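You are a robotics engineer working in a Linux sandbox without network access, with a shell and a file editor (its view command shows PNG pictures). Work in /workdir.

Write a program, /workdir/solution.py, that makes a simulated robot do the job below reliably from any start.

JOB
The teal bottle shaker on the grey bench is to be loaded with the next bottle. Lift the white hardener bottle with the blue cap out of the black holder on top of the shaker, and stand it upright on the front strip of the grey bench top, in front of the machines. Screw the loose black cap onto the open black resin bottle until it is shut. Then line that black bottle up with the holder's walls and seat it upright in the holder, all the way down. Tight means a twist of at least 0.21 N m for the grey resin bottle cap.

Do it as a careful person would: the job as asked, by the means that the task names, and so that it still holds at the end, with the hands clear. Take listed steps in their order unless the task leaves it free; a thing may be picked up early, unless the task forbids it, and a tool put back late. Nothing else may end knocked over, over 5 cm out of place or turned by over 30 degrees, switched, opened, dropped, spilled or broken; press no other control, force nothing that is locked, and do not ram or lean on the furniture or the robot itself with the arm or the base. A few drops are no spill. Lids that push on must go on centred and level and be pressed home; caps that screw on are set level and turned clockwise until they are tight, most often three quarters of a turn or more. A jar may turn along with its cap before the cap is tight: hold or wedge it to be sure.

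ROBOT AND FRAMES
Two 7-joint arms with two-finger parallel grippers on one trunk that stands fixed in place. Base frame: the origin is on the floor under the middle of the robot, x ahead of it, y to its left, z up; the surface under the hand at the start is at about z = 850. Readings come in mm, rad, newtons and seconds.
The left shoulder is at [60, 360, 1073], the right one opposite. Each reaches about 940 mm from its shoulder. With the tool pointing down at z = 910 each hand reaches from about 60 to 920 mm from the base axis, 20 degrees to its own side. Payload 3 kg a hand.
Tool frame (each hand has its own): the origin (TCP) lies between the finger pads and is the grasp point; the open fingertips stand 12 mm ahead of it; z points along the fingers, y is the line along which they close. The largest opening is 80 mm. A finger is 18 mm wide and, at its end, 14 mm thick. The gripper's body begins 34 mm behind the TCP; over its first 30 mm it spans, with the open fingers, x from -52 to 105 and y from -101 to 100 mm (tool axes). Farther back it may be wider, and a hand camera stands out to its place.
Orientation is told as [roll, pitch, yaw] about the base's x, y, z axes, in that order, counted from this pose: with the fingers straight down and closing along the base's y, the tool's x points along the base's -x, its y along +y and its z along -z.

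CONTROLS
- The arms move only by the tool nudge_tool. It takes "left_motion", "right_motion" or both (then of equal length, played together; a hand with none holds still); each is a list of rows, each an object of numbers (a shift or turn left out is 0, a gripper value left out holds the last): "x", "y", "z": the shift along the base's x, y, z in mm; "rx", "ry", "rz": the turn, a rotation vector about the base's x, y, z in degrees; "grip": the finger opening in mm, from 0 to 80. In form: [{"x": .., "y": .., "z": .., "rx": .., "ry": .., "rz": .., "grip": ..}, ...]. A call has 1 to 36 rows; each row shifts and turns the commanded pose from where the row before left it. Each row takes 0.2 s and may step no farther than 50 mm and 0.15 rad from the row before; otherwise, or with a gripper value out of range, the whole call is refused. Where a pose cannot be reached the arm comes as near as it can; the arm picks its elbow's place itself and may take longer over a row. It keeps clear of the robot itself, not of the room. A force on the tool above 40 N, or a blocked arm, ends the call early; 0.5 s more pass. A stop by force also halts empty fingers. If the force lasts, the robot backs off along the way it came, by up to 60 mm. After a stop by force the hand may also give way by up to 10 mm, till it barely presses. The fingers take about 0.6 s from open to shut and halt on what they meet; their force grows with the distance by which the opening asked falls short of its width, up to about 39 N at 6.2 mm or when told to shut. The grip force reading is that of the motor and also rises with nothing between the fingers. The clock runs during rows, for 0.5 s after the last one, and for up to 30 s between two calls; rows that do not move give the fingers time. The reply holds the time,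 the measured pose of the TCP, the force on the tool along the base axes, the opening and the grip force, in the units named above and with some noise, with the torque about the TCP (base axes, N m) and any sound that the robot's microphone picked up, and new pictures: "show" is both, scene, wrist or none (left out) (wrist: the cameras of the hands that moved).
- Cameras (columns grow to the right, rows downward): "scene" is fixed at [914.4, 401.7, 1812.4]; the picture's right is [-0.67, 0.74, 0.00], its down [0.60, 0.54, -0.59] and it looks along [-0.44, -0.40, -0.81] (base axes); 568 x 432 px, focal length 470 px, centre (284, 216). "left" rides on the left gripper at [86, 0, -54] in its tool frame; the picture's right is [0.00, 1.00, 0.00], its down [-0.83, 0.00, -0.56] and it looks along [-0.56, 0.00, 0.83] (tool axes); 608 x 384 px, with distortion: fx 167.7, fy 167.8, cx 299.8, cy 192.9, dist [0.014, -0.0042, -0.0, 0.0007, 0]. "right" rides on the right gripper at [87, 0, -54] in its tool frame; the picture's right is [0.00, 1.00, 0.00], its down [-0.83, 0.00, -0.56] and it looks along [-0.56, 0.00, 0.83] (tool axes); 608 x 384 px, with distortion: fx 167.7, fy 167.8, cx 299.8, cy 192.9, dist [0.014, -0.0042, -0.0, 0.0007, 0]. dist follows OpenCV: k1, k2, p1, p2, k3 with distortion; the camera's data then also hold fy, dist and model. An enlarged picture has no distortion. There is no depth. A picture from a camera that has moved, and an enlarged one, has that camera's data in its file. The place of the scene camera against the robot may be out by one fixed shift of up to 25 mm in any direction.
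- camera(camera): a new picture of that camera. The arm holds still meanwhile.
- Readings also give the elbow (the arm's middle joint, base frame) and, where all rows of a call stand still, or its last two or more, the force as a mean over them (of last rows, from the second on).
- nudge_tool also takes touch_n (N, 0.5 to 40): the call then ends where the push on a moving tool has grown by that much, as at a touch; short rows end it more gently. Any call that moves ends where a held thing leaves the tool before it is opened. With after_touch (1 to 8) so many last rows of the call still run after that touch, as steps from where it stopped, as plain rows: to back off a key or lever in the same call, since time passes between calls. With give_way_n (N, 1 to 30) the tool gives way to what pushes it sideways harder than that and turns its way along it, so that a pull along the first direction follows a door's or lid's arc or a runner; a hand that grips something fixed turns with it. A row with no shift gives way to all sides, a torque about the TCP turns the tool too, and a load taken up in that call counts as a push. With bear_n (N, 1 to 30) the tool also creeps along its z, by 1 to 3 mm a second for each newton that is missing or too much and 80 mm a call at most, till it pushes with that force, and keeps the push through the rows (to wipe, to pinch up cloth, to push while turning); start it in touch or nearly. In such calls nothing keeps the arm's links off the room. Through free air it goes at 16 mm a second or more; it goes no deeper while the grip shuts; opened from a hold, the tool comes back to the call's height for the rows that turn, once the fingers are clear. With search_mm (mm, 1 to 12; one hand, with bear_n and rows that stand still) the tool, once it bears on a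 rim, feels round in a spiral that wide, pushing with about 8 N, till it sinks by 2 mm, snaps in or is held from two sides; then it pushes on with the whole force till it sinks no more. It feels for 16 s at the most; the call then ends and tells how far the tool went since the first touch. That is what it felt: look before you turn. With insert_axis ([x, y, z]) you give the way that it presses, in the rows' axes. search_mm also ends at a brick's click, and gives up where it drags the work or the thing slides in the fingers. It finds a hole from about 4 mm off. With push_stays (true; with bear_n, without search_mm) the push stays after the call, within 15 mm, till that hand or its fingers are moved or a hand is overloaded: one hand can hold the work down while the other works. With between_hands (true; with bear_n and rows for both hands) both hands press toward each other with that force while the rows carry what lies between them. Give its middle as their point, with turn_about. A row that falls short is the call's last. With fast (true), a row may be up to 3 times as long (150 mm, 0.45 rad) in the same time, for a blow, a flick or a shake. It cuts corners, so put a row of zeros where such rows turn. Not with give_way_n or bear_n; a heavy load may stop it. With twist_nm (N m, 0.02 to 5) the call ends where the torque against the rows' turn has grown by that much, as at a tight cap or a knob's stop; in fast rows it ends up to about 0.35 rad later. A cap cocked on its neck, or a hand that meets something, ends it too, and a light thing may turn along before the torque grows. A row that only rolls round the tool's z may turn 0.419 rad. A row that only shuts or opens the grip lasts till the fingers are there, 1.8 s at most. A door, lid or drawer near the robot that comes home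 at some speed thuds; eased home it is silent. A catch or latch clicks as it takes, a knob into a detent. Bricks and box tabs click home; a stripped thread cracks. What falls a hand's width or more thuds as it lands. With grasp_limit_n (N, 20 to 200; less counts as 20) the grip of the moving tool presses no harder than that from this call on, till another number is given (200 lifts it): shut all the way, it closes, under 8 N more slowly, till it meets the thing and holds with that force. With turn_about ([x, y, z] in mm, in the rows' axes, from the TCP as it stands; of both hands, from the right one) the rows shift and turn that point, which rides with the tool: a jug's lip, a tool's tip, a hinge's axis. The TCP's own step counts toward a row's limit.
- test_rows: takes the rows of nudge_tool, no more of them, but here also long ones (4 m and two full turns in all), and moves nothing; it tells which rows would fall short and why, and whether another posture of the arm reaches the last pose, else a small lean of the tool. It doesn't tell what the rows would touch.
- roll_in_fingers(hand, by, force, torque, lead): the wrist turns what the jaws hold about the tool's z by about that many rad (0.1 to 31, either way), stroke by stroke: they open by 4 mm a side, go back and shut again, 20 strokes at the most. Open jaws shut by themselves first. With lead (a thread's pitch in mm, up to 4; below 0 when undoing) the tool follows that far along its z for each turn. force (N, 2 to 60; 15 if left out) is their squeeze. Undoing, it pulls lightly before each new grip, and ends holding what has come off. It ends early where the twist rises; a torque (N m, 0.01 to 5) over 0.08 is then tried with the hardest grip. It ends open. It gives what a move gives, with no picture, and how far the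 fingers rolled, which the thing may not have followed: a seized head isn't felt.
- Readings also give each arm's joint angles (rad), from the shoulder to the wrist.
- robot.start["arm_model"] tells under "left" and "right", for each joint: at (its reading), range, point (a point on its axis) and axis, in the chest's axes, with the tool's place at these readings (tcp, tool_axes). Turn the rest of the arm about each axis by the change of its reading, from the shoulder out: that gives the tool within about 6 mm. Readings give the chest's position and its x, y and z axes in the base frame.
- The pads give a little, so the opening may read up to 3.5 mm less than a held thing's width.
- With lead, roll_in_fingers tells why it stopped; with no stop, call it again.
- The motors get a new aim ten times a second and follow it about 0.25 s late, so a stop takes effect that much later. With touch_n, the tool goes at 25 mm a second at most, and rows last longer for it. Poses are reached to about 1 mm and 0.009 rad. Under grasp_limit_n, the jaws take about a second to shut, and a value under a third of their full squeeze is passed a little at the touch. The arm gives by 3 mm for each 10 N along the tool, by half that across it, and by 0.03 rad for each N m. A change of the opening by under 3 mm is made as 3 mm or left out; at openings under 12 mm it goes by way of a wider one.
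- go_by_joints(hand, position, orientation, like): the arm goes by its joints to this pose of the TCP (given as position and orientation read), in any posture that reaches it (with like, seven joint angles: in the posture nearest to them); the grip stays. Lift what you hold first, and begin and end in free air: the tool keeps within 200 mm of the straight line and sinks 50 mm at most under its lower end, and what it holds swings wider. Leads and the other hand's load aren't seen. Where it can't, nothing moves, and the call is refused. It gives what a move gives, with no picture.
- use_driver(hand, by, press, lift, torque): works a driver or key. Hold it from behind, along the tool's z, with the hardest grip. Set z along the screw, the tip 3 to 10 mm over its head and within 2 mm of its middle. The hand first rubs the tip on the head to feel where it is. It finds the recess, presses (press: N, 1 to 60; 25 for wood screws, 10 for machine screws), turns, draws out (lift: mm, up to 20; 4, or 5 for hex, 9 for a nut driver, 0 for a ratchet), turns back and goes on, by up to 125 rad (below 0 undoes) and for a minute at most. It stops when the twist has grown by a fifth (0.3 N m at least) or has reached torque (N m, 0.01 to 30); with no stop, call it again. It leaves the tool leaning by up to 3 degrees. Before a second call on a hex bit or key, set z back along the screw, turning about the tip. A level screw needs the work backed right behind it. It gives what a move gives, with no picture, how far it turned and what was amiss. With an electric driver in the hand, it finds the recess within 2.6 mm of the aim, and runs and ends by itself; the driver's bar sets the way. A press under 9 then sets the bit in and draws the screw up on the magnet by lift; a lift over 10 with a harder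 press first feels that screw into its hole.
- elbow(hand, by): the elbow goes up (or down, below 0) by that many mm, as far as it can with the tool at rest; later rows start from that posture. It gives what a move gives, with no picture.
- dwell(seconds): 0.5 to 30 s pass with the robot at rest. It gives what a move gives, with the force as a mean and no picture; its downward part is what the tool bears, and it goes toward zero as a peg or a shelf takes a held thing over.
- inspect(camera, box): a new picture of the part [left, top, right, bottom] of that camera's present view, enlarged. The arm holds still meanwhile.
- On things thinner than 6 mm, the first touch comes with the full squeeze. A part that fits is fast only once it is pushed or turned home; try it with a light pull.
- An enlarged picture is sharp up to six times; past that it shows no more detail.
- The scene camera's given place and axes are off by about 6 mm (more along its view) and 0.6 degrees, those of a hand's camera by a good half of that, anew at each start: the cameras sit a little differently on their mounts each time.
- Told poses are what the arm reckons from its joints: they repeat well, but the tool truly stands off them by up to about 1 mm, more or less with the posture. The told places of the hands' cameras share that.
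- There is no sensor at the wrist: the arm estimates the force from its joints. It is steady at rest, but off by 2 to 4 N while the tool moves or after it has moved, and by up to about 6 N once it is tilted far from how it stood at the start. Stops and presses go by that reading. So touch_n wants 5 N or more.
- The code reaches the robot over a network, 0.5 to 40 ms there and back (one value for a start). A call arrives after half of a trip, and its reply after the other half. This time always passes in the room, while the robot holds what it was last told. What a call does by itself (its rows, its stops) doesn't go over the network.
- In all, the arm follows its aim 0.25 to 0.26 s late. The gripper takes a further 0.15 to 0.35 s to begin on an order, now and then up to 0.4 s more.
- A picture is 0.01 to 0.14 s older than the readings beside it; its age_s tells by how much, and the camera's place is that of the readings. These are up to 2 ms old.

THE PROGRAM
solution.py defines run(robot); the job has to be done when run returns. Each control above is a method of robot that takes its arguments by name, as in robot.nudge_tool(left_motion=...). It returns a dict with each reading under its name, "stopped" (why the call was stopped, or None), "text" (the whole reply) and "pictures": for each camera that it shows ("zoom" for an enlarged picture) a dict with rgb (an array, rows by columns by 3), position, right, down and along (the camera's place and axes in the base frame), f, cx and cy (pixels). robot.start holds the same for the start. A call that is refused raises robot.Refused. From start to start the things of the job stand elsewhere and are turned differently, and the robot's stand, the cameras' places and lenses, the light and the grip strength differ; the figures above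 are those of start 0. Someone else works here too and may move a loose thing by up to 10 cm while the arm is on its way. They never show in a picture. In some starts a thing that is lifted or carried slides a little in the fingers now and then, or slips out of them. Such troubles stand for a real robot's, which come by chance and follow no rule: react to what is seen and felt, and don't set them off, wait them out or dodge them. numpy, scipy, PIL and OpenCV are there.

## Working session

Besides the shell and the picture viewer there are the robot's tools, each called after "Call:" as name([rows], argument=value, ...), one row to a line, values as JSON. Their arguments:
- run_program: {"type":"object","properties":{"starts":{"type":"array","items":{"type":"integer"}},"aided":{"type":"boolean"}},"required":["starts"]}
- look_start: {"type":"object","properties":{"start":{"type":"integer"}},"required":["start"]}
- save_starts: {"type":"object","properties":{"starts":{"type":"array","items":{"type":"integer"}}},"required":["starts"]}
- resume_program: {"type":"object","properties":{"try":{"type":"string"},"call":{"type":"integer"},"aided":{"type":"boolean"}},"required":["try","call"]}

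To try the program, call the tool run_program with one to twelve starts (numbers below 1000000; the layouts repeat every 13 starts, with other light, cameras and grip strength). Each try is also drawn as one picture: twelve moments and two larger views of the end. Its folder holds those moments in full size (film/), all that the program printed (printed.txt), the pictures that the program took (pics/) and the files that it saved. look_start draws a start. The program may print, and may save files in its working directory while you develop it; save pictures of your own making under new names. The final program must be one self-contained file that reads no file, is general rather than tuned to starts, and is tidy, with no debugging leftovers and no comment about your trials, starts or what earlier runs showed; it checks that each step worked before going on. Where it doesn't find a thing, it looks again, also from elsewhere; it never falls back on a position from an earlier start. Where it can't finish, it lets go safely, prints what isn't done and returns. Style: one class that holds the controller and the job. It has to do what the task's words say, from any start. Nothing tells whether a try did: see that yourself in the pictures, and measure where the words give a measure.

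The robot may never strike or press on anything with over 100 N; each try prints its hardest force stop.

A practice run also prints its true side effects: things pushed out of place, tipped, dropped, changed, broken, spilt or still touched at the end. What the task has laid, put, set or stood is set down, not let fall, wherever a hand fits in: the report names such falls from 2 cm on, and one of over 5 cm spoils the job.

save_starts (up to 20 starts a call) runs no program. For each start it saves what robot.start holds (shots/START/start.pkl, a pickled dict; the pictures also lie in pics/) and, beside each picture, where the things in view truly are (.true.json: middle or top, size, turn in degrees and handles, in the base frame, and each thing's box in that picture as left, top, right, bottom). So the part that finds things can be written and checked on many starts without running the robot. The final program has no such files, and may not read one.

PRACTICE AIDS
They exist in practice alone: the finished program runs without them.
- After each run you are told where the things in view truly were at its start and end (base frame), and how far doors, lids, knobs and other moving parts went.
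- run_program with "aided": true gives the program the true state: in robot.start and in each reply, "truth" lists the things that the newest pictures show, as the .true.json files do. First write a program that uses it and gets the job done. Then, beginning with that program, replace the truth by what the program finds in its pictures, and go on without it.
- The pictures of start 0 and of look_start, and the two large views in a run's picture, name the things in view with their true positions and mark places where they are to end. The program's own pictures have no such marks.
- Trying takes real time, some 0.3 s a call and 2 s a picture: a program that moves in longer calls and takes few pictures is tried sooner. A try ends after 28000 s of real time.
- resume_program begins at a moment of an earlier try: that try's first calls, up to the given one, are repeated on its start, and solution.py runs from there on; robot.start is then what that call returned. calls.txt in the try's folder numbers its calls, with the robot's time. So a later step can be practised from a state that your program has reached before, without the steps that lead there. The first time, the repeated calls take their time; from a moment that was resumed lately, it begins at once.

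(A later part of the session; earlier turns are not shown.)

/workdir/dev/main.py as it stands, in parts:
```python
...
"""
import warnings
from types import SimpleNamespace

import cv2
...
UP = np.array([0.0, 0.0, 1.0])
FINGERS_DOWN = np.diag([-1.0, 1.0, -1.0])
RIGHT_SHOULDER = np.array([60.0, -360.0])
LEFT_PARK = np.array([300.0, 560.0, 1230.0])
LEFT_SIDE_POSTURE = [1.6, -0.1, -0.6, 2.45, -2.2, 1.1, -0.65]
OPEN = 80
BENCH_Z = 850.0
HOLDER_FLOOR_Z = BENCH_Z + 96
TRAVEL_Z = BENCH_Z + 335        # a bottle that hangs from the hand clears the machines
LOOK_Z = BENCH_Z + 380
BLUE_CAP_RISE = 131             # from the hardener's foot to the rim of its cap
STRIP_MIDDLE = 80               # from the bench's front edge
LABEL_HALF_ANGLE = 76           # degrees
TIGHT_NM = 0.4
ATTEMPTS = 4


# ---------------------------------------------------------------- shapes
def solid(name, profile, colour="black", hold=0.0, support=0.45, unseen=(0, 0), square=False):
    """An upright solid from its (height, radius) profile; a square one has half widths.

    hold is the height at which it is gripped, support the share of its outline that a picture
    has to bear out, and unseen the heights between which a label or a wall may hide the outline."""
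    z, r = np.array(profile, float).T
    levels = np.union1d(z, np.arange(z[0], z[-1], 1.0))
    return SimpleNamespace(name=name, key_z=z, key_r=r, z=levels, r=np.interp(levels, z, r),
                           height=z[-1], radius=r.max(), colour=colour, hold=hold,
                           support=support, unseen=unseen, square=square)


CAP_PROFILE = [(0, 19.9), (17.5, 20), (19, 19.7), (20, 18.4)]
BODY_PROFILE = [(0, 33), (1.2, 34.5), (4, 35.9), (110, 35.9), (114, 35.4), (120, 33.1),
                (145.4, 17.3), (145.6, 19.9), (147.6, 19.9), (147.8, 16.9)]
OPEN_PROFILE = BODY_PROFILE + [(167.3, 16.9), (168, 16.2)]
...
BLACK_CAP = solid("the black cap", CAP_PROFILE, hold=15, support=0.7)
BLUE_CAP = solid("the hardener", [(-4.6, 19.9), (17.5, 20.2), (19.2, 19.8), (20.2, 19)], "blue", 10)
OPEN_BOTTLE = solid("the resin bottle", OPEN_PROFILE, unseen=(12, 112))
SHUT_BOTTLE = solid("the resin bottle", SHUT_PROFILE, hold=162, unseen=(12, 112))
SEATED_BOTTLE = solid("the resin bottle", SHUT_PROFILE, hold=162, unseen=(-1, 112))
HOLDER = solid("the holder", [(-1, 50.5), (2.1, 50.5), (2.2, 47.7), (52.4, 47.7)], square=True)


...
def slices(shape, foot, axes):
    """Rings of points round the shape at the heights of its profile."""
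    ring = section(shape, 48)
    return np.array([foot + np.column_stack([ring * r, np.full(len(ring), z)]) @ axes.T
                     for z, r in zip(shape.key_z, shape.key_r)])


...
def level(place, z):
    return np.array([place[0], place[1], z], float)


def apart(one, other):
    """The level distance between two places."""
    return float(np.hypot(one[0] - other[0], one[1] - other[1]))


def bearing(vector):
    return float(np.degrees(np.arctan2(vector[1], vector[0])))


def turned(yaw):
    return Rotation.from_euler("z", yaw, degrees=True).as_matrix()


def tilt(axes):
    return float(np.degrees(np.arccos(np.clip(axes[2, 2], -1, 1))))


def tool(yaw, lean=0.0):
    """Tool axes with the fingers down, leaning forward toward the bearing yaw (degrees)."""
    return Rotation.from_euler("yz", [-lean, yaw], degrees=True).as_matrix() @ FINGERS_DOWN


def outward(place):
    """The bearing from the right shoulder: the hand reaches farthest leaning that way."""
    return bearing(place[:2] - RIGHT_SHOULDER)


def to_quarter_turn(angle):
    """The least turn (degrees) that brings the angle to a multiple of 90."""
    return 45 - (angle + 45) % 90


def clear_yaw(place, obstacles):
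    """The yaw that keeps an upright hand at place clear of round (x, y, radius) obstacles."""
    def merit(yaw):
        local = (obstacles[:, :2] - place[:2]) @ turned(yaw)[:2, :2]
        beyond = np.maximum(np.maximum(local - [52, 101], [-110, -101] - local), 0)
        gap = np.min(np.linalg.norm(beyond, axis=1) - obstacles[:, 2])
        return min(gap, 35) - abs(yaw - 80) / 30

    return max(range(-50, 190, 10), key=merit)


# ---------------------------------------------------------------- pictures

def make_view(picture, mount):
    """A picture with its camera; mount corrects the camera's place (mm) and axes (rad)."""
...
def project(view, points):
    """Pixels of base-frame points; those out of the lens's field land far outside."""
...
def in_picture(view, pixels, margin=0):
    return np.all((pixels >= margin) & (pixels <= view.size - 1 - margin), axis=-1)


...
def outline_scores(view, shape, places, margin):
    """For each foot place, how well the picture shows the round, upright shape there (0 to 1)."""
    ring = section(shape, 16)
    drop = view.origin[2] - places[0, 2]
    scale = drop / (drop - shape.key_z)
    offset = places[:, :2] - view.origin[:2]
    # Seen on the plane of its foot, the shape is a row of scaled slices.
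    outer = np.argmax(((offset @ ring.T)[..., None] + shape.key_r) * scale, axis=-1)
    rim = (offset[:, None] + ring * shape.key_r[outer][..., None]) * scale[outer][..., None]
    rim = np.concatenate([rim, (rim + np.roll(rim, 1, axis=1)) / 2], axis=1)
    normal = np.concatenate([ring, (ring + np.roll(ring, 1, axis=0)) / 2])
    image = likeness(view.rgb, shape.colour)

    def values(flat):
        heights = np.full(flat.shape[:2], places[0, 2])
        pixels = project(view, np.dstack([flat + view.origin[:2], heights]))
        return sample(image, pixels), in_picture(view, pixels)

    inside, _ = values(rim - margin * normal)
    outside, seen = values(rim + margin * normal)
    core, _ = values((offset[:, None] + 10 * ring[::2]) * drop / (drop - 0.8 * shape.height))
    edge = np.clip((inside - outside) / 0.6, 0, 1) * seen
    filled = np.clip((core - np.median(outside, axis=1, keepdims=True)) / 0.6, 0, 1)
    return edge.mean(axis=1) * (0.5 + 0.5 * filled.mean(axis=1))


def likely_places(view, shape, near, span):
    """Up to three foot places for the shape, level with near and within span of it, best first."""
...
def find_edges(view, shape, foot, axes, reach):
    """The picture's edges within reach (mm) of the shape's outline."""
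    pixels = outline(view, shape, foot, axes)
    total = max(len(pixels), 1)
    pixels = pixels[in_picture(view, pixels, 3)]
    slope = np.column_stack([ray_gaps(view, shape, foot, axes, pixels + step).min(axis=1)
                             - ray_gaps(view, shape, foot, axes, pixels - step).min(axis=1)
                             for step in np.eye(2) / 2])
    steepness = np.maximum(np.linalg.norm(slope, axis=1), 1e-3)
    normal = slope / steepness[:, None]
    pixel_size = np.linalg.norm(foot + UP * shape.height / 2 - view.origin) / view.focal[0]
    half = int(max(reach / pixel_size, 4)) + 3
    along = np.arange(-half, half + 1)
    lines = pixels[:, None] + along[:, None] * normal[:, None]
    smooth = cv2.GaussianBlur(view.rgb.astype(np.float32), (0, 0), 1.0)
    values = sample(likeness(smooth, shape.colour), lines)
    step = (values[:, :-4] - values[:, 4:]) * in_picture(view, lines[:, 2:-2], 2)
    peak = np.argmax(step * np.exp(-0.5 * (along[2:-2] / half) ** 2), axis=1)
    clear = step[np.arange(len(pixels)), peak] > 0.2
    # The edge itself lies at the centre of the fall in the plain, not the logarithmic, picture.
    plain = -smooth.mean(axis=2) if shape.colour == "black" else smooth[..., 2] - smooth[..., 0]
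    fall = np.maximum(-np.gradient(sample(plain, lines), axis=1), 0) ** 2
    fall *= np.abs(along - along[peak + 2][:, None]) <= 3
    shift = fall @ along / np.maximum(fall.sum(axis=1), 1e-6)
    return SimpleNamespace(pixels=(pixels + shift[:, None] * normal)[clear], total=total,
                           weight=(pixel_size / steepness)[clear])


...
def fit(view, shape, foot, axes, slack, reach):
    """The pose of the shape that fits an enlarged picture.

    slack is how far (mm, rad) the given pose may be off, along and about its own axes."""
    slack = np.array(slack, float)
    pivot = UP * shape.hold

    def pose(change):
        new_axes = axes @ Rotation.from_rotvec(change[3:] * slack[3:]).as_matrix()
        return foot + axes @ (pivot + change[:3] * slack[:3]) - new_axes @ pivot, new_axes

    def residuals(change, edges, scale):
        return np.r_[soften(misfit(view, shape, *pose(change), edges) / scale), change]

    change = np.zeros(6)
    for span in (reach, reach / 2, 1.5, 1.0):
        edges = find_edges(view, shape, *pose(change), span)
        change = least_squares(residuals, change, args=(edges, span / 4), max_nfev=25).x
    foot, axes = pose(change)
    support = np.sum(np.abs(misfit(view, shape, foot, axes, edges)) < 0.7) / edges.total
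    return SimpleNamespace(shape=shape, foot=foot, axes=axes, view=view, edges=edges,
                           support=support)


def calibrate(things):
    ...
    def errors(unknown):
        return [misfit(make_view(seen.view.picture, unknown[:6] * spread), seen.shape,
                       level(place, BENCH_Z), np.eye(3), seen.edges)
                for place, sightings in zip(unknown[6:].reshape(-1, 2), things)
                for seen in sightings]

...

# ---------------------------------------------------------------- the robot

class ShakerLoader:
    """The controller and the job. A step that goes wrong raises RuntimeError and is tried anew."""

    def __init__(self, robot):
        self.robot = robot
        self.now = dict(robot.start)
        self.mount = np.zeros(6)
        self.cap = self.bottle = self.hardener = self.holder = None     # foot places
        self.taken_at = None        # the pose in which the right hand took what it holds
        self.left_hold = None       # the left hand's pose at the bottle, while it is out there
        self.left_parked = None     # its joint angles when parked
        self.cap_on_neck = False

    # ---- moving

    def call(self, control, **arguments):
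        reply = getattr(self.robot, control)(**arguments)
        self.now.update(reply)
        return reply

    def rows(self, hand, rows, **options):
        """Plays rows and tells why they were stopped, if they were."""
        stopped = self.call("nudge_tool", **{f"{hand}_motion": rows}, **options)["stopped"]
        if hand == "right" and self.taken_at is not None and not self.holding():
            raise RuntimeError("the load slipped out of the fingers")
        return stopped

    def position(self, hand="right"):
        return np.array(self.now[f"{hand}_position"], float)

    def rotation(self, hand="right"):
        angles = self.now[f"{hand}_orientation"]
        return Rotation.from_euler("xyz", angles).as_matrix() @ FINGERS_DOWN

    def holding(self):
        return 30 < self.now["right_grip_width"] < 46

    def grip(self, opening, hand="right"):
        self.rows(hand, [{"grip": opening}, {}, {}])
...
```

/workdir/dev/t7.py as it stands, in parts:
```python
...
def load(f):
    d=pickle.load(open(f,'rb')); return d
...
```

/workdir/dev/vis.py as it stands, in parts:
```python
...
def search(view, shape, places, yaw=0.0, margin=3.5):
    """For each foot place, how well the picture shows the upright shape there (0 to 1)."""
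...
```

```bash
cd /workdir; cp dev/main.py dev/main_v1.py; python - <<'E'
p='dev/main.py'; s=open(p).read()
head=s[:s.index("# ---------------------------------------------------------------- the robot")]
def rep(a,b):
    global head
    assert head.count(a)==1,a
    head=head.replace(a,b)
rep("import warnings\n","import warnings\nfrom itertools import product\n")
rep("BLUE_CAP_RISE = 131             # from the hardener's foot to the rim of its cap\n","")
rep("TIGHT_NM = 0.4\nATTEMPTS = 4\n","TIGHT_NM = 0.4\nLEAST_TURN = 3.0                # rad; a cap that is tight sooner is cocked\nATTEMPTS = 5\n")
rep("""                           height=z[-1], radius=r.max(), colour=colour, hold=hold,
""","""                           radius=r.max(), colour=colour, hold=hold,
""")
rep("""BLUE_CAP = solid("the hardener", [(-4.6, 19.9), (17.5, 20.2), (19.2, 19.8), (20.2, 19)], "blue", 10)
OPEN_BOTTLE = solid("the resin bottle", OPEN_PROFILE, unseen=(12, 112))
""","""HARDENER = solid("the hardener", BLUE_CAP_PROFILE, "blue", hold=141, support=0.6)
OPEN_BOTTLE = solid("the resin bottle", OPEN_PROFILE, hold=168, unseen=(12, 112))
""")
rep("BODY_PROFILE = [","BLUE_CAP_PROFILE = [(126.4, 19.9), (148.5, 20.2), (150.2, 19.8), (151.2, 19)]\nBODY_PROFILE = [")
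rep("""    core, _ = values((offset[:, None] + 10 * ring[::2]) * drop / (drop - 0.8 * shape.height))
""","""    core, _ = values((offset[:, None] + 10 * ring[::2]) * drop / (drop - np.quantile(shape.z, 0.8)))
""")
rep("foot + UP * shape.height / 2 - view.origin","foot + UP * shape.z.mean() - view.origin")
rep("""    return SimpleNamespace(shape=shape, foot=foot, axes=axes, view=view, edges=edges,
                           support=support)
""","""    return SimpleNamespace(shape=shape, foot=foot, axes=axes, held_at=foot + axes @ pivot,
                           view=view, edges=edges, support=support)
""")
rep('''    """The yaw that keeps an upright hand at place clear of round (x, y, radius) obstacles."""
    def merit(yaw):
        local = (obstacles[:, :2] - place[:2]) @ turned(yaw)[:2, :2]
        beyond = np.maximum(np.maximum(local - [52, 101], [-110, -101] - local), 0)
        gap = np.min(np.linalg.norm(beyond, axis=1) - obstacles[:, 2])
        return min(gap, 35) - abs(yaw - 80) / 30

    return max(range(-50, 190, 10), key=merit)
''','''    """The yaw that keeps an upright hand at place clear of round (x, y, radius) obstacles.

    None if there is no such yaw."""
    def gap(yaw):
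        local = (obstacles[:, :2] - place[:2]) @ turned(yaw)[:2, :2]
        beyond = np.maximum(np.maximum(local - [52, 101], [-110, -101] - local), 0)
        return np.min(np.linalg.norm(beyond, axis=1) - obstacles[:, 2])

    best = max(range(-50, 190, 10), key=lambda yaw: min(gap(yaw), 35) - abs(yaw - 80) / 30)
    return best if gap(best) > 5 else None
''')
cls='''# ---------------------------------------------------------------- the robot

class ShakerLoader:
    """The controller and the job. A step that goes wrong raises RuntimeError and is tried anew."""

    def __init__(self, robot):
        self.robot = robot
        self.now = dict(robot.start)
        self.mount = np.zeros(6)
        # Each loose thing has its present shape and the place where its foot last stood.
        self.cap = SimpleNamespace(shape=BLACK_CAP, place=None)
        self.bottle = SimpleNamespace(shape=OPEN_BOTTLE, place=None)
        self.hardener = SimpleNamespace(shape=HARDENER, place=None)
        self.holder = None          # the middle of its floor
        self.walls = None           # the bearing of its walls
        self.strip_x = None         # the middle of the bench's front strip
        self.load = None            # the thing in the right hand
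        self.cap_turn = 0.0         # rad, since the cap was set on
        self.left_grasp = None      # the left hand's aim at the bottle, while it is out there
        self.left_parked = None     # its joint angles when parked

    # ---- moving

    def call(self, control, **arguments):
        reply = getattr(self.robot, control)(**arguments)
        self.now.update(reply)
        if self.load is not None and not self.holding():
            lost, self.load = self.load, None
            lost.place = self.ground(self.position())
            raise RuntimeError(f"{lost.shape.name} slipped out of the fingers")
        return reply

    def rows(self, hand, rows, **options):
        """Plays rows and tells why they were stopped, if they were."""
        return self.call("nudge_tool", **{f"{hand}_motion": rows}, **options)["stopped"]

    def position(self, hand="right"):
        return np.array(self.now[f"{hand}_position"], float)

    def rotation(self, hand="right"):
        angles = self.now[f"{hand}_orientation"]
        return Rotation.from_euler("xyz", angles).as_matrix() @ FINGERS_DOWN

    def ground(self, place):
        """The place on the holder's floor or on the bench that lies under a place."""
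        over_holder = self.holder is not None and apart(place, self.holder) < 40
        return level(place, HOLDER_FLOOR_Z if over_holder else BENCH_Z)

    def holding(self):
        return 30 < self.now["right_grip_width"] < 46

    def grip(self, opening, hand="right"):
        self.rows(hand, [{"grip": opening}, {}, {}])
        return self.now[f"{hand}_grip_width"]

    def move(self, position, rotation=None, step=35, hand="right", **options):
        """A straight move in rows of at most step mm, checked for arrival."""
        rotation = self.rotation(hand) if rotation is None else rotation
        for _ in range(3):
            shift = position - self.position(hand)
            turn = Rotation.from_matrix(rotation @ self.rotation(hand).T).as_rotvec()
            count = int(max(np.linalg.norm(shift) / step, np.linalg.norm(turn) / 0.12)) + 1
            values = np.r_[shift, np.degrees(turn)] / count
            row = dict(zip(("x", "y", "z", "rx", "ry", "rz"), values.tolist()))
            stopped = self.rows(hand, [row] * min(count, 35) + [{}], **options)
            if stopped:
                raise RuntimeError(f"the {hand} hand was stopped: {stopped}")
            left_over = Rotation.from_matrix(rotation @ self.rotation(hand).T).magnitude()
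            if np.linalg.norm(position - self.position(hand)) < 2.5 and left_over < 0.025:
                return
        raise RuntimeError(f"the {hand} hand did not get to {np.round(position)}")

    def rise(self):
        if self.position()[2] < TRAVEL_Z - 5:
            self.move(level(self.position(), TRAVEL_Z), step=25)

    def travel(self, position, rotation):
        """Takes the right hand over the top of everything to a pose."""
        turn = Rotation.from_matrix(rotation @ self.rotation().T).magnitude()
        if apart(position, self.position()) > 25 or turn > 0.2:
            self.rise()
            self.move(level(position, max(position[2], TRAVEL_Z)), rotation, step=30)
        self.move(position, rotation, step=25)

    def swing_left(self, position, rotation, posture):
        with warnings.catch_warnings():
            warnings.simplefilter("ignore")     # a level tool has no unique roll and yaw
            angles = Rotation.from_matrix(rotation @ FINGERS_DOWN.T).as_euler("xyz")
        self.call("go_by_joints", hand="left", position=position.tolist(),
                  orientation=angles.tolist(), like=posture)
        if np.linalg.norm(position - self.position("left")) > 10:
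            raise RuntimeError("the left arm did not finish its swing")

    def lower_to_touch(self, depth):
        """Lowers the right hand gently by up to depth; tells whether it met something."""
        return bool(self.rows("right", [{"z": -2.5}] * min(int(depth / 2.5) + 1, 36), touch_n=6))

    # ---- seeing

    def look(self):
        return make_view(self.call("camera", camera="right")["pictures"]["right"], self.mount)

    def look_from(self, place, yaw):
        """Points the camera at a place from above, along the bearing yaw."""
        offset = (place - 60 * turned(yaw)[:, 0])[:2] - RIGHT_SHOULDER
        offset *= min(1, 650 / np.linalg.norm(offset))
        self.travel(level(RIGHT_SHOULDER + offset, LOOK_Z), tool(yaw, 20))

    def enlarge(self, view, shape, foot):
        """An enlarged view of where the shape is expected; None if that is out of sight."""
        pixels = project(view, slices(shape, foot, UPRIGHT)).reshape(-1, 2)
        pixels = pixels[in_picture(view, pixels)]
        if len(pixels) < 48:
            return None
        middle = (pixels.min(axis=0) + pixels.max(axis=0)) / 2
        half = np.maximum(np.ptp(pixels, axis=0) * 0.55 + 12, view.size / 12)
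        box = np.r_[np.maximum(middle - half, 0), np.minimum(middle + half, view.size)]
        reply = self.call("inspect", camera="right", box=[int(edge) for edge in box])
        return make_view(reply["pictures"]["zoom"], self.mount)

    def locate(self, shape, near, span=0):
        """The shape standing upright within span of near (0: right there); None if not seen."""
        view = self.look()
        for place in likely_places(view, shape, near, span) if span else [near]:
            zoom = self.enlarge(view, shape, place)
            seen = zoom and fit(zoom, shape, place, UPRIGHT, (15, 15, 1.5, 0.02, 0.02, 0), 6)
            if (seen and seen.support > shape.support and tilt(seen.axes) < 6
                    and abs(seen.foot[2] - near[2]) < 8):
                return seen
        return None

    def find(self, thing, span=130):
        """Renews a thing's place: looks from here, then from other sides and farther afield."""
        seen = self.locate(thing.shape, thing.place, span)
        for yaw in (outward(thing.place), 100, -40):
            if seen is None:
                self.look_from(thing.place, yaw)
                seen = self.locate(thing.shape, thing.place, max(span, 260))
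        if seen is None:
            raise RuntimeError(f"{thing.shape.name} is nowhere to be seen standing upright")
        thing.place = level(seen.held_at, thing.place[2])

    def confirm(self, thing):
        """Makes sure that a thing still stands at its place, and refines that."""
        seen = self.locate(thing.shape, thing.place)
        if seen is None or apart(seen.held_at, thing.place) > 6:
            raise RuntimeError(f"{thing.shape.name} does not stand where it is expected")
        thing.place = level(seen.held_at, thing.place[2])
        return seen

    def in_hand(self):
        """The tool axes that hold the load upright, and the offset from the TCP to its foot then."""
        shape, rotation = self.load.shape, self.rotation()
        as_taken = -shape.hold * UP
        zoom = self.enlarge(self.look(), shape, self.position() + as_taken)
        for swing, slide in product((0, -6, 6, -12, 12), (0, 7)):
            angles = [swing, bearing(rotation[:, 1]) - 90]
            axes = Rotation.from_euler("yz", angles, degrees=True).as_matrix()
            foot = self.position() - (shape.hold + slide) * axes[:, 2]
            seen = fit(zoom, shape, foot, axes, (5, 0.3, 4, 0, 0.06, 0), 14)
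            if seen.support > 0.6:
                offset = seen.foot - self.position()
                if np.linalg.norm(offset - as_taken) < 4 and tilt(seen.axes) < 5:
                    break
                upright = Rotation.align_vectors([UP], [seen.axes[:, 2]])[0].as_matrix()
                return upright @ rotation, upright @ offset
        return rotation, as_taken

    # ---- handling

    def pick(self, thing, rotation):
        """Takes a thing by its cap and lifts it."""
        grasp = thing.shape.hold * UP
        self.travel(thing.place + grasp - 45 * rotation[:, 2], rotation)
        self.confirm(thing)
        self.move(thing.place + grasp, rotation, step=8, touch_n=10)
        self.grip(0)
        if not self.holding():
            raise RuntimeError(f"the fingers missed {thing.shape.name}")
        self.load, thing.taken_with = thing, rotation
        self.move(self.position() + 20 * UP, rotation, step=8)
        self.rise()

    def lower_onto(self, place, rotation):
        """Lowers the load upright until it rests; tells whether it rests at the place."""
        # How the load sits in the fingers shows best against the bare strip.
        self.travel(np.array([min(place[0], self.strip_x + 50), place[1], TRAVEL_Z]), rotation)
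        rotation, offset = self.in_hand()
        self.travel(place - offset + 75 * UP, rotation)
        return self.lower_to_touch(85) and -6 < (self.position() + offset - place)[2] < 14

    def put_down(self, place, rotation):
        if not any(self.lower_onto(place, rotation) for _ in range(2)):
            raise RuntimeError(f"{self.load.shape.name} does not come to rest at its place")
        self.load.place = place
        self.let_go()

    def release(self):
        self.load = None
        self.grip(OPEN)

    def let_go(self):
        self.release()
        self.move(self.position() - 45 * self.rotation()[:, 2], step=12)

    def stand_by(self):
        """Takes the right hand out of the left one's way, with the resin bottle in its view."""
        self.travel(level(self.bottle.place + [0, -120, 0], TRAVEL_Z), tool(90, 20))

    def hold_bottle(self):
        """Takes the resin bottle from the side with the left hand; the right one watches."""
        ahead = SIDE_GRIP[:, 2]
        self.stand_by()
        self.find(self.bottle)
        self.stand_by()
        grasp = self.bottle.place + 60 * UP - 6 * ahead
        self.left_grasp = grasp
        self.swing_left(grasp + LEFT_GATE, SIDE_GRIP, LEFT_SIDE_POSTURE)
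        self.move(grasp - 100 * ahead + 60 * UP, SIDE_GRIP, 25, "left")
        self.move(grasp - 65 * ahead, SIDE_GRIP, 20, "left")
        self.confirm(self.bottle)
        self.move(self.bottle.place + 60 * UP - 6 * ahead, SIDE_GRIP, 8, "left", touch_n=10)
        if not 64 < self.grip(0, "left") < 76:
            raise RuntimeError("the left hand missed the resin bottle")

    def withdraw_left(self):
        """Backs the left hand off the bottle, and lifts it before it swings over the bench."""
        grasp, ahead = self.left_grasp, SIDE_GRIP[:, 2]
        self.grip(OPEN, "left")
        if self.position("left")[2] < grasp[2] + 30:
            self.move(grasp - 70 * ahead, SIDE_GRIP, 12, "left")
            self.move(grasp - 100 * ahead + 60 * UP, SIDE_GRIP, 20, "left")
        if self.position("left")[2] < grasp[2] + LEFT_GATE[2] - 20:
            self.move(grasp + LEFT_GATE, SIDE_GRIP, 25, "left")
        self.swing_left(LEFT_PARK, FINGERS_DOWN, self.left_parked)
        self.left_grasp = None

    def clear_hands(self):
        """Takes both hands clear, and puts back what the right one holds."""
        if self.load is None and self.now["right_grip_width"] < OPEN - 3:
            self.release()
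            self.call("dwell", seconds=1.5)
        self.rise()
        if self.left_grasp is not None:
            self.stand_by()
            self.withdraw_left()
        if self.load is not None:
            self.lower_onto(self.load.place, self.load.taken_with)
            self.let_go()
            self.rise()

    # ---- the job

    def survey(self):
        """Finds the things of the job, and measures the camera's mount on the bottle and cap."""
        self.move(LEFT_PARK, hand="left")
        self.left_parked = list(self.now["left_joint angles"])
        self.bottle.place = WORK_AREA
        self.find(self.bottle, 320)
        self.cap.place = self.bottle.place
        self.find(self.cap, 280)
        middle = level((self.bottle.place + self.cap.place) / 2, BENCH_Z + 280)
        caps, bottles = [], []
        for yaw, lean in ((150, 0), (75, 0), (0, 0), (10, 25)):
            self.travel(middle - 2 * lean * turned(yaw)[:, 0], tool(yaw, lean))
            caps.append(self.locate(BLACK_CAP, self.cap.place, 20))
            bottles.append(self.locate(OPEN_BOTTLE, self.bottle.place, 20))
        things = [[seen for seen in sightings if seen] for sightings in (caps, bottles)]
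        if min(map(len, things)) < 2 or sum(map(len, things)) < 5:
            raise RuntimeError("too few sightings to measure the camera's mount")
        mount, worst = calibrate(things)
        if worst > 1.0:
            raise RuntimeError("the sightings of the cap and the bottle do not agree")
        self.mount = mount
        self.hardener.place = level(self.bottle.place + [200, 0, 0], HOLDER_FLOOR_Z)
        self.look_from(self.bottle.place + [100, 0, 0], outward(self.hardener.place))
        self.find(self.hardener, 260)
        self.holder = self.hardener.place

    def choose_spot(self):
        """A free place on the front strip, to the left of the resin bottle."""
        for along, yaw in ((300, 45), (300, 70), (420, 50)):
            near = self.bottle.place + [0, along, 0]
            self.look_from(near, yaw)
            spot = free_spot(self.look(), near, [self.bottle.place, self.cap.place])
            if spot is not None:
                self.strip_x = spot[0]
                return spot
        raise RuntimeError("no free place shows on the front strip")

    def hardener_on_strip(self):
        if self.hardener.place[2] > BENCH_Z:
            return False
        self.look_from(self.hardener.place, outward(self.hardener.place))
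        self.find(self.hardener)
        return abs(self.hardener.place[0] - self.strip_x) < 20

    def unload_hardener(self):
        if self.hardener_on_strip():
            return
        spot = self.choose_spot()
        self.look_from(self.hardener.place, outward(self.hardener.place))
        self.find(self.hardener)
        self.pick(self.hardener, tool(outward(self.hardener.place), 40))
        self.put_down(spot, tool(outward(spot), 40))
        self.confirm(self.hardener)

    def pick_cap(self):
        """Takes the loose cap from above, with the hand turned clear of the bottle and shaker."""
        self.look_from(self.cap.place, 60)
        self.find(self.cap)
        self.travel(level(self.cap.place, BENCH_Z + 280), tool(90))
        self.find(self.bottle)
        shaker_front = [[self.holder[0] - 90, self.holder[1] + y, 10] for y in range(-90, 91, 30)]
        obstacles = np.array([[*self.bottle.place[:2], OPEN_BOTTLE.radius]] + shaker_front)
        yaw = clear_yaw(self.cap.place, obstacles)
        if yaw is None:
            raise RuntimeError("there is no room for the hand at the cap")
        self.pick(self.cap, tool(yaw))

    def set_cap_on_neck(self):
        """Slides the held cap onto the neck of the held bottle and leaves it there."""
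        self.travel(level(self.bottle.place, BENCH_Z + 235), tool(90))
        zoom = self.enlarge(self.look(), OPEN_BOTTLE, self.bottle.place)
        bottle = fit(zoom, OPEN_BOTTLE, self.bottle.place, UPRIGHT, (5, 5, 0, 0.01, 0.01, 0), 4)
        if bottle.support < OPEN_BOTTLE.support:
            raise RuntimeError("the bottle's neck is not to be seen")
        mouth = bottle.held_at
        rotation, offset = self.in_hand()
        for height in (20, 8):
            self.move(mouth - offset + height * UP, rotation, step=10)

        def sunk():
            return 6 < (mouth - self.position() - offset)[2] < 22

        self.lower_to_touch(30)
        for width in (3, 6):
            if not sunk():
                self.rows("right", [{}, {}], bear_n=8, search_mm=width)
        if not sunk():
            raise RuntimeError("the cap did not slide onto the neck")
        self.bottle.place = level((mouth + self.position() + offset) / 2, BENCH_Z)
        self.bottle.shape, self.cap_turn = SHUT_BOTTLE, 0.0
        self.release()

    def screw_cap(self):
        """Turns the cap on the held bottle clockwise, and proves its twist at the wrist."""
        self.travel(self.bottle.place + (SHUT_BOTTLE.hold + 7) * UP, tool(90))
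        for _ in range(2):
            reply = self.call("roll_in_fingers", hand="right", by=9, force=20, torque=0.35, lead=3)
            self.cap_turn += reply["fingers rolled"]
            if reply["stopped"]:
                break
        if self.cap_turn < LEAST_TURN:
            self.call("roll_in_fingers", hand="right", by=-9, force=20, lead=-3)
            self.cap_turn = 0.0
            if self.holding():
                self.load, self.bottle.shape = self.cap, OPEN_BOTTLE
            raise RuntimeError("the cap was cocked on the neck")
        self.grip(0)
        if not self.holding():
            raise RuntimeError("the cap is not between the fingers")
        stopped = self.rows("right", [{"rz": -1.5}] * 24, twist_nm=TIGHT_NM)
        self.release()
        if "torque" not in (stopped or ""):
            raise RuntimeError("the cap did not get tight")

    def shut_bottle(self):
        if self.bottle.shape is OPEN_BOTTLE:
            self.pick_cap()
        self.hold_bottle()
        if self.load is not None:
            self.set_cap_on_neck()
        self.screw_cap()

    def measure_holder(self):
        yaw = outward(self.holder)
        for back, lean in ((50, 20), (90, 35)):
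            eye = level(self.holder - back * turned(yaw)[:, 0], HOLDER_FLOOR_Z + 210)
            self.travel(eye, tool(yaw, lean))
            zoom = self.enlarge(self.look(), HOLDER, self.holder)
            seen = fit(zoom, HOLDER, self.holder, UPRIGHT, (15, 15, 1, 0, 0, 0.1), 14)
            if seen.support > HOLDER.support:
                self.holder, self.walls = level(seen.foot, HOLDER_FLOOR_Z), bearing(seen.axes[:, 0])
                return
        raise RuntimeError("the empty holder is not to be seen")

    def turn_to_walls(self):
        """The least turn (degrees) that brings the resin bottle's label square to a wall."""
        for yaw in (20, 110, -50):
            eye = level(self.bottle.place - 70 * turned(yaw)[:, 0], BENCH_Z + 225)
            self.travel(eye, tool(yaw, 10))
            label = label_bearing(self.confirm(self.bottle))
            if label is not None:
                return to_quarter_turn(label - self.walls)
        raise RuntimeError("the resin bottle's label is not to be seen")

    def seat_bottle(self):
        if self.walls is None:
            self.measure_holder()
        # A bottle that is in the holder already came there lined up, and is only seated anew.
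        on_bench = self.bottle.place[2] == BENCH_Z
        self.bottle.shape = SHUT_BOTTLE if on_bench else SEATED_BOTTLE
        self.look_from(self.bottle.place, outward(self.bottle.place))
        self.find(self.bottle)
        yaw = outward(self.holder)
        self.pick(self.bottle, tool(yaw - (self.turn_to_walls() if on_bench else 0), 35))
        self.put_down(self.holder, tool(yaw, 35))
        self.bottle.shape = SEATED_BOTTLE
        seen = self.confirm(self.bottle)
        if tilt(seen.axes) > 4 or abs(seen.foot[2] - HOLDER_FLOOR_Z) > 4:
            raise RuntimeError("the resin bottle is not upright on the holder's floor")

    def attempt(self, name, step):
        """Tries a step with clear hands until it works; tells whether it did."""
        for _ in range(ATTEMPTS):
            try:
                self.clear_hands()
                step()
                return True
            except (RuntimeError, self.robot.Refused) as trouble:
                print(f"Could not {name}: {trouble}")
        return False

    def run(self):
        steps = [("find the things of the job", self.survey),
                 ("stand the hardener on the front strip", self.unload_hardener),
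                 ("screw the cap onto the resin bottle", self.shut_bottle),
                 ("seat the resin bottle in the holder", self.seat_bottle),
                 ("see that the hardener still stands on the strip", self.unload_hardener)]
        while steps and self.attempt(*steps[0]):
            steps.pop(0)
        undone = [name for name, _ in steps]
        if not self.attempt("take the hands clear", self.rise):
            undone.append("take the hands clear")
        print("Not done: " + "; ".join(undone) if undone else "The shaker is loaded.")


def run(robot):
    ShakerLoader(robot).run()
'''
rep("FINGERS_DOWN = np.diag([-1.0, 1.0, -1.0])\n","UPRIGHT = np.eye(3)\nFINGERS_DOWN = np.diag([-1.0, 1.0, -1.0])\nSIDE_GRIP = Rotation.from_euler(\"yz\", [-90, -10], degrees=True).as_matrix() @ np.diag([1, -1, -1])\n")
rep("LEFT_SIDE_POSTURE =","LEFT_GATE = np.array([-100.0, 60.0, 200.0])     # from its grasp to where the left arm may swing\nLEFT_SIDE_POSTURE =")
rep("HOLDER_FLOOR_Z =","WORK_AREA = np.array([600.0, -150.0, BENCH_Z])  # the middle of the first search\nHOLDER_FLOOR_Z =")
rep("level(place, BENCH_Z), np.eye(3), seen.edges)","level(place, BENCH_Z), UPRIGHT, seen.edges)")
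rep("(52.4, 47.7)], square=True)","(52.4, 47.7)],\n               support=0.6, square=True)")
open(p,'w').write(head+cls)
E
python - <<'E'
import sys; sys.path.insert(0,'/workdir/dev')
from main import *
print(np.abs(SIDE_GRIP-tool(-10,90)@np.diag([-1.,-1,1])).max())
E
cat > dev/tail.py <<'E'


# ======== dev logging (not part of the final program)
import pickle, inspect as _insp
_out=open('log.txt','w'); _n=[0]; _me=[None]; _truth={}; _calls=[0]
_NAMES={'the black cap':'grey resin bottle cap','the hardener':'hardener bottle','the resin bottle':'grey resin bottle','the holder':'bottle shaker holder'}
np.set_printoptions(precision=1,suppress=True,linewidth=200)
def _where():
    return '>'.join(f.function for f in reversed(_insp.stack(0)[2:]) if f.function in vars(ShakerLoader) and f.function not in('run','attempt','call','rows','enlarge','move'))
def _log(*a): print(f"[{_calls[0]} {_me[0].now['time_s']:.0f}s]",*a,file=_out,flush=True)
_print=print
def print(*a,**k):
    _print(*a,**k)
    if 'file' not in k: _log('PRINT',*a)
_fit=fit
def fit(view,shape,foot,axes,slack,reach):
    r=_fit(view,shape,foot,axes,slack,reach); _n[0]+=1
    t=_truth.get(_NAMES[shape.name]); e=''
    if t:
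        c=np.array(t['centre'],float); c[2]=t.get('foot_top_z',[946])[0]; e=f"err {r.held_at-shape.hold*UP-c} ttilt {t.get('tilt')}"
    w=_where()
    _log(f"fit{_n[0]} {w} {shape.name[4:]} {r.foot} d0 {r.foot-foot} tilt {tilt(r.axes):.1f} sup {r.support:.2f}",e)
    pickle.dump(dict(pic=view.picture,mount=_me[0].mount,shape=vars(shape),foot0=foot,axes0=axes,slack=slack,reach=reach,foot=r.foot,axes=r.axes,truth=t,where=w,tcp=_me[0].position(),wide=_me[0].wide),open(f'f{_n[0]:03d}.pkl','wb'))
    return r
_cal=calibrate
def calibrate(things):
    m,w=_cal(things); _log('mount',m[:3],np.degrees(m[3:]).round(2).tolist(),'worst %.2f'%w,[len(t) for t in things]); return m,w
_lab=label_bearing
def label_bearing(b):
    r=_lab(b); t=_truth.get('grey resin bottle'); _log('label',r,t and t['yaw']-90); return r
_fs=free_spot
def free_spot(view,near,avoid):
    r=_fs(view,near,avoid); t=_truth.get('resin bench front edge'); _log('spot',r,t and t['top']); pickle.dump(dict(pic=view.picture,mount=_me[0].mount,near=near,avoid=avoid),open(f'spot{_calls[0]}.pkl','wb')); return r
_last={}; _held=[None,None]
class _Spy:
    def __init__(s,robot): s.r=robot; s.start=robot.start; s.Refused=robot.Refused
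    def __getattr__(s,control):
        def f(**k):
            me=_me[0]; _calls[0]+=1
            if 'INJECT' in globals(): INJECT(me,s.r,control,k,_where())
            r=getattr(s.r,control)(**k); me.now.update(r)
            if control=='camera': me.wide=r['pictures']['right']
            for t in r.get('truth') or []:
                n=t['name']; _truth[n]=t
                if n not in('grey resin bottle','grey resin bottle cap','hardener bottle'): continue
                c=np.array(t['centre'])
                if me.load is not None and _NAMES[me.load.shape.name]==n:
                    o=np.r_[c-me.position(),t['tilt']]; _last.pop(n,None)
                    if _held[0]==n and np.abs(o-_held[1]).max()>2.5: _log('SLID',n,o,'was',_held[1],'tcp',me.position())
                    if _held[0]!=n or np.abs(o-_held[1]).max()>2.5: _held[:]=n,o
                elif not (n.endswith('cap') and me.bottle.shape is not OPEN_BOTTLE):
                    if n in _last and np.abs(c-_last[n]).max()>3.5: _log('NOW',n,c,'was',_last[n],'tilt',t['tilt'])
                    _last[n]=c
            if me.load is None: _held[0]=None
            else: _last.pop(_NAMES[me.load.shape.name],None)
            ex=[l[:110] for l in r['text'].split('\n') if l and not l.startswith(('left_','right_','chest','time','head pan')) and 'joints allow' not in l and control not in('camera','inspect')]
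            if ex: _log(control,_where(),me.position(),'w',me.now['right_grip_width'],ex)
            return r
        return f
def run(robot):
    _me[0]=ShakerLoader(_Spy(robot)); _me[0].run()
E
cat > dev/mk.sh <<'E'
#!/bin/bash
# dev/mk.sh final | dev [inject.py]
cd /workdir; if [ "$1" = final ]; then cp dev/main.py solution.py; else cat dev/main.py dev/tail.py $2 > solution.py; fi; python -m py_compile solution.py; python -m pyflakes dev/main.py 2>/dev/null; rm -rf __pycache__; wc -l solution.py; awk 'length>100{print FILENAME": "FNR" long"}' dev/main.py
E
cat > dev/sum.py <<'E'
import sys,glob,re,numpy as np
runs=sys.argv[1:] or [sorted(glob.glob('/workdir/runs/*'))[-1].split('/')[-1][:3]]
for pat in runs:
  for run in sorted(glob.glob(f'/workdir/runs/{pat}*')):
    out=[]; low={}
    for l in open(run+'/log.txt'):
        l=l.rstrip(); m=re.match(r'\[(\d+) \S+\] fit(\d+) (\S+) (.*?) \[.*tilt (\S+) sup (\S+)\s*(?:err \[(.*?)\])?',l)
        if m:
            w=[a for a in m[3].split('>') if a not in('find','locate','confirm')][-1]
            err=max(map(abs,map(float,m[7].split()))) if m[7] else 0
            if float(m[6])<0.62 or (err>3 and w!='survey') or err>12 or float(m[5])>3:
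                out.append(f"({w[:9]} #{m[2]} {m[4].split()[-1]} s{m[6]} e{err:.0f} t{m[5]})")
        elif 'the force on the tool changed' in l:
            m=re.search(r'(\w+)>lower_to_touch \[(.*?)\]',l)
            out.append(f'<{m[2].split()[2]}>' if m else '<<'+l[:100]+'>>')
        elif 'went since the first' in l: out.append('<search '+re.search(r'touch: (\[.*?\])',l)[1]+'>')
        elif 'torque grew' in l: out.append('<twist '+re.search(r'row \d+',l)[0]+'>')
        elif 'fingers rolled' in l: out.append('<'+re.search(r'rolled: \S+',l)[0][:-2]+(' tight>' if 'rose to the torque' in l else l[-150:]+'>'))
        elif 'mount' in l and 'worst' in l: out.append('{'+l[l.index('worst'):]+'}')
        elif '] label ' in l: out.append('{'+' '.join(a[:6] for a in l.split()[3:])+'}')
        elif '] spot ' in l: out.append('{'+l[l.index('spot'):].replace('850. ','').replace(', 850.0','')+'}')
        elif 'The shaker is loaded' in l: out.append('LOADED')
        else: out.append('\n   '+l[:200]+'\n  ')
    print(run.split('/')[-1],' '.join(out))
E
dev/mk.sh dev
```

```text
0.0
874 solution.py
dev/main.py: 525 long
```

```bash
cd /workdir; sed -i 's|"""The tool axes that hold the load upright, and the offset from the TCP to its foot then."""|"""The tool axes that hold the load upright, and the offset from the TCP to its foot."""|' dev/main.py; cat > /tmp/e.py <<'E'
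import sys,glob,pickle,numpy as np,time
sys.path.insert(0,'/workdir/dev')
from main import *
np.set_printoptions(precision=1,suppress=True)
out=[]
for f in sorted(glob.glob('/workdir/runs/014*/f*.pkl')):
    d=pickle.load(open(f,'rb'))
    if d['shape']['name']!='the hardener': continue
    true=d['foot']-131*UP; true[2]=946 if true[2]>900 else 850
    v=make_view(d['wide'],d['mount']); t0=time.time()
    ps=likely_places(v,HARDENER,true+[31,-22,0],260 if 'pick' not in d['where'] else 130)
    z=make_view(d['pic'],d['mount'])
    if not ps: out.append('NONE '+f[14:]); continue
    r=fit(z,HARDENER,ps[0],UPRIGHT,(15,15,1.5,.02,.02,0),6)
    wrong=true.copy(); wrong[2]=1796-true[2]
    pw=likely_places(v,HARDENER,wrong,260); rw=pw and fit(z,HARDENER,pw[0],UPRIGHT,(15,15,1.5,.02,.02,0),6)
    out.append(f"{len(ps)} c{apart(ps[0],true):.1f} f{apart(r.held_at,true):.1f} s{r.support:.2f} z{r.foot[2]-true[2]:.1f} t{tilt(r.axes):.1f}"+(f" W s{rw.support:.2f} z{rw.foot[2]-wrong[2]:.0f}" if rw else ''))
print(' | '.join(out))
E
python /tmp/e.py; dev/mk.sh dev
```

```text
2 c0.0 f0.0 s1.00 z-0.3 t0.1 | 1 c0.0 f0.0 s1.00 z0.1 t0.3 W s0.00 z0 | NONE 014_start110/f013.pkl | NONE 014_start110/f014.pkl | 1 c1.0 f0.1 s1.00 z0.3 t0.3 W s0.00 z0 | 1 c1.0 f0.1 s1.00 z0.6 t0.3 | NONE 014_start200/f013.pkl | NONE 014_start200/f014.pkl | 1 c1.0 f0.1 s1.00 z0.2 t0.3 W s0.00 z0 | 1 c1.0 f0.1 s1.00 z0.2 t0.3 W s0.00 z0 | NONE 014_start201/f013.pkl | NONE 014_start201/f014.pkl | 1 c0.0 f0.1 s1.00 z-0.6 t0.4 | 1 c0.0 f0.1 s1.00 z-0.2 t0.3 | NONE 014_start202/f013.pkl | NONE 014_start202/f014.pkl | 1 c0.0 f0.0 s1.00 z-0.3 t0.2 | 1 c0.0 f0.0 s1.00 z-0.2 t0.1 | NONE 014_start203/f013.pkl | NONE 014_start203/f014.pkl | 1 c0.0 f0.0 s1.00 z-0.0 t0.1 | 1 c1.0 f0.0 s1.00 z0.4 t0.0 | NONE 014_start204/f013.pkl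 | NONE 014_start204/f014.pkl | 1 c1.0 f0.0 s1.00 z-0.8 t0.1 | 1 c0.0 f0.0 s1.00 z-0.8 t0.2 W s0.00 z0 | NONE 014_start205/f013.pkl | NONE 014_start205/f014.pkl | 2 c0.0 f0.0 s1.00 z-0.1 t0.2 W s0.00 z0 | 1 c1.4 f0.0 s1.00 z0.1 t0.0 W s0.00 z0 | NONE 014_start206/f013.pkl | 1 c1.0 f0.0 s1.00 z0.0 t0.1 W s0.00 z0 | NONE 014_start206/f015.pkl | NONE 014_start206/f016.pkl
874 solution.py
```

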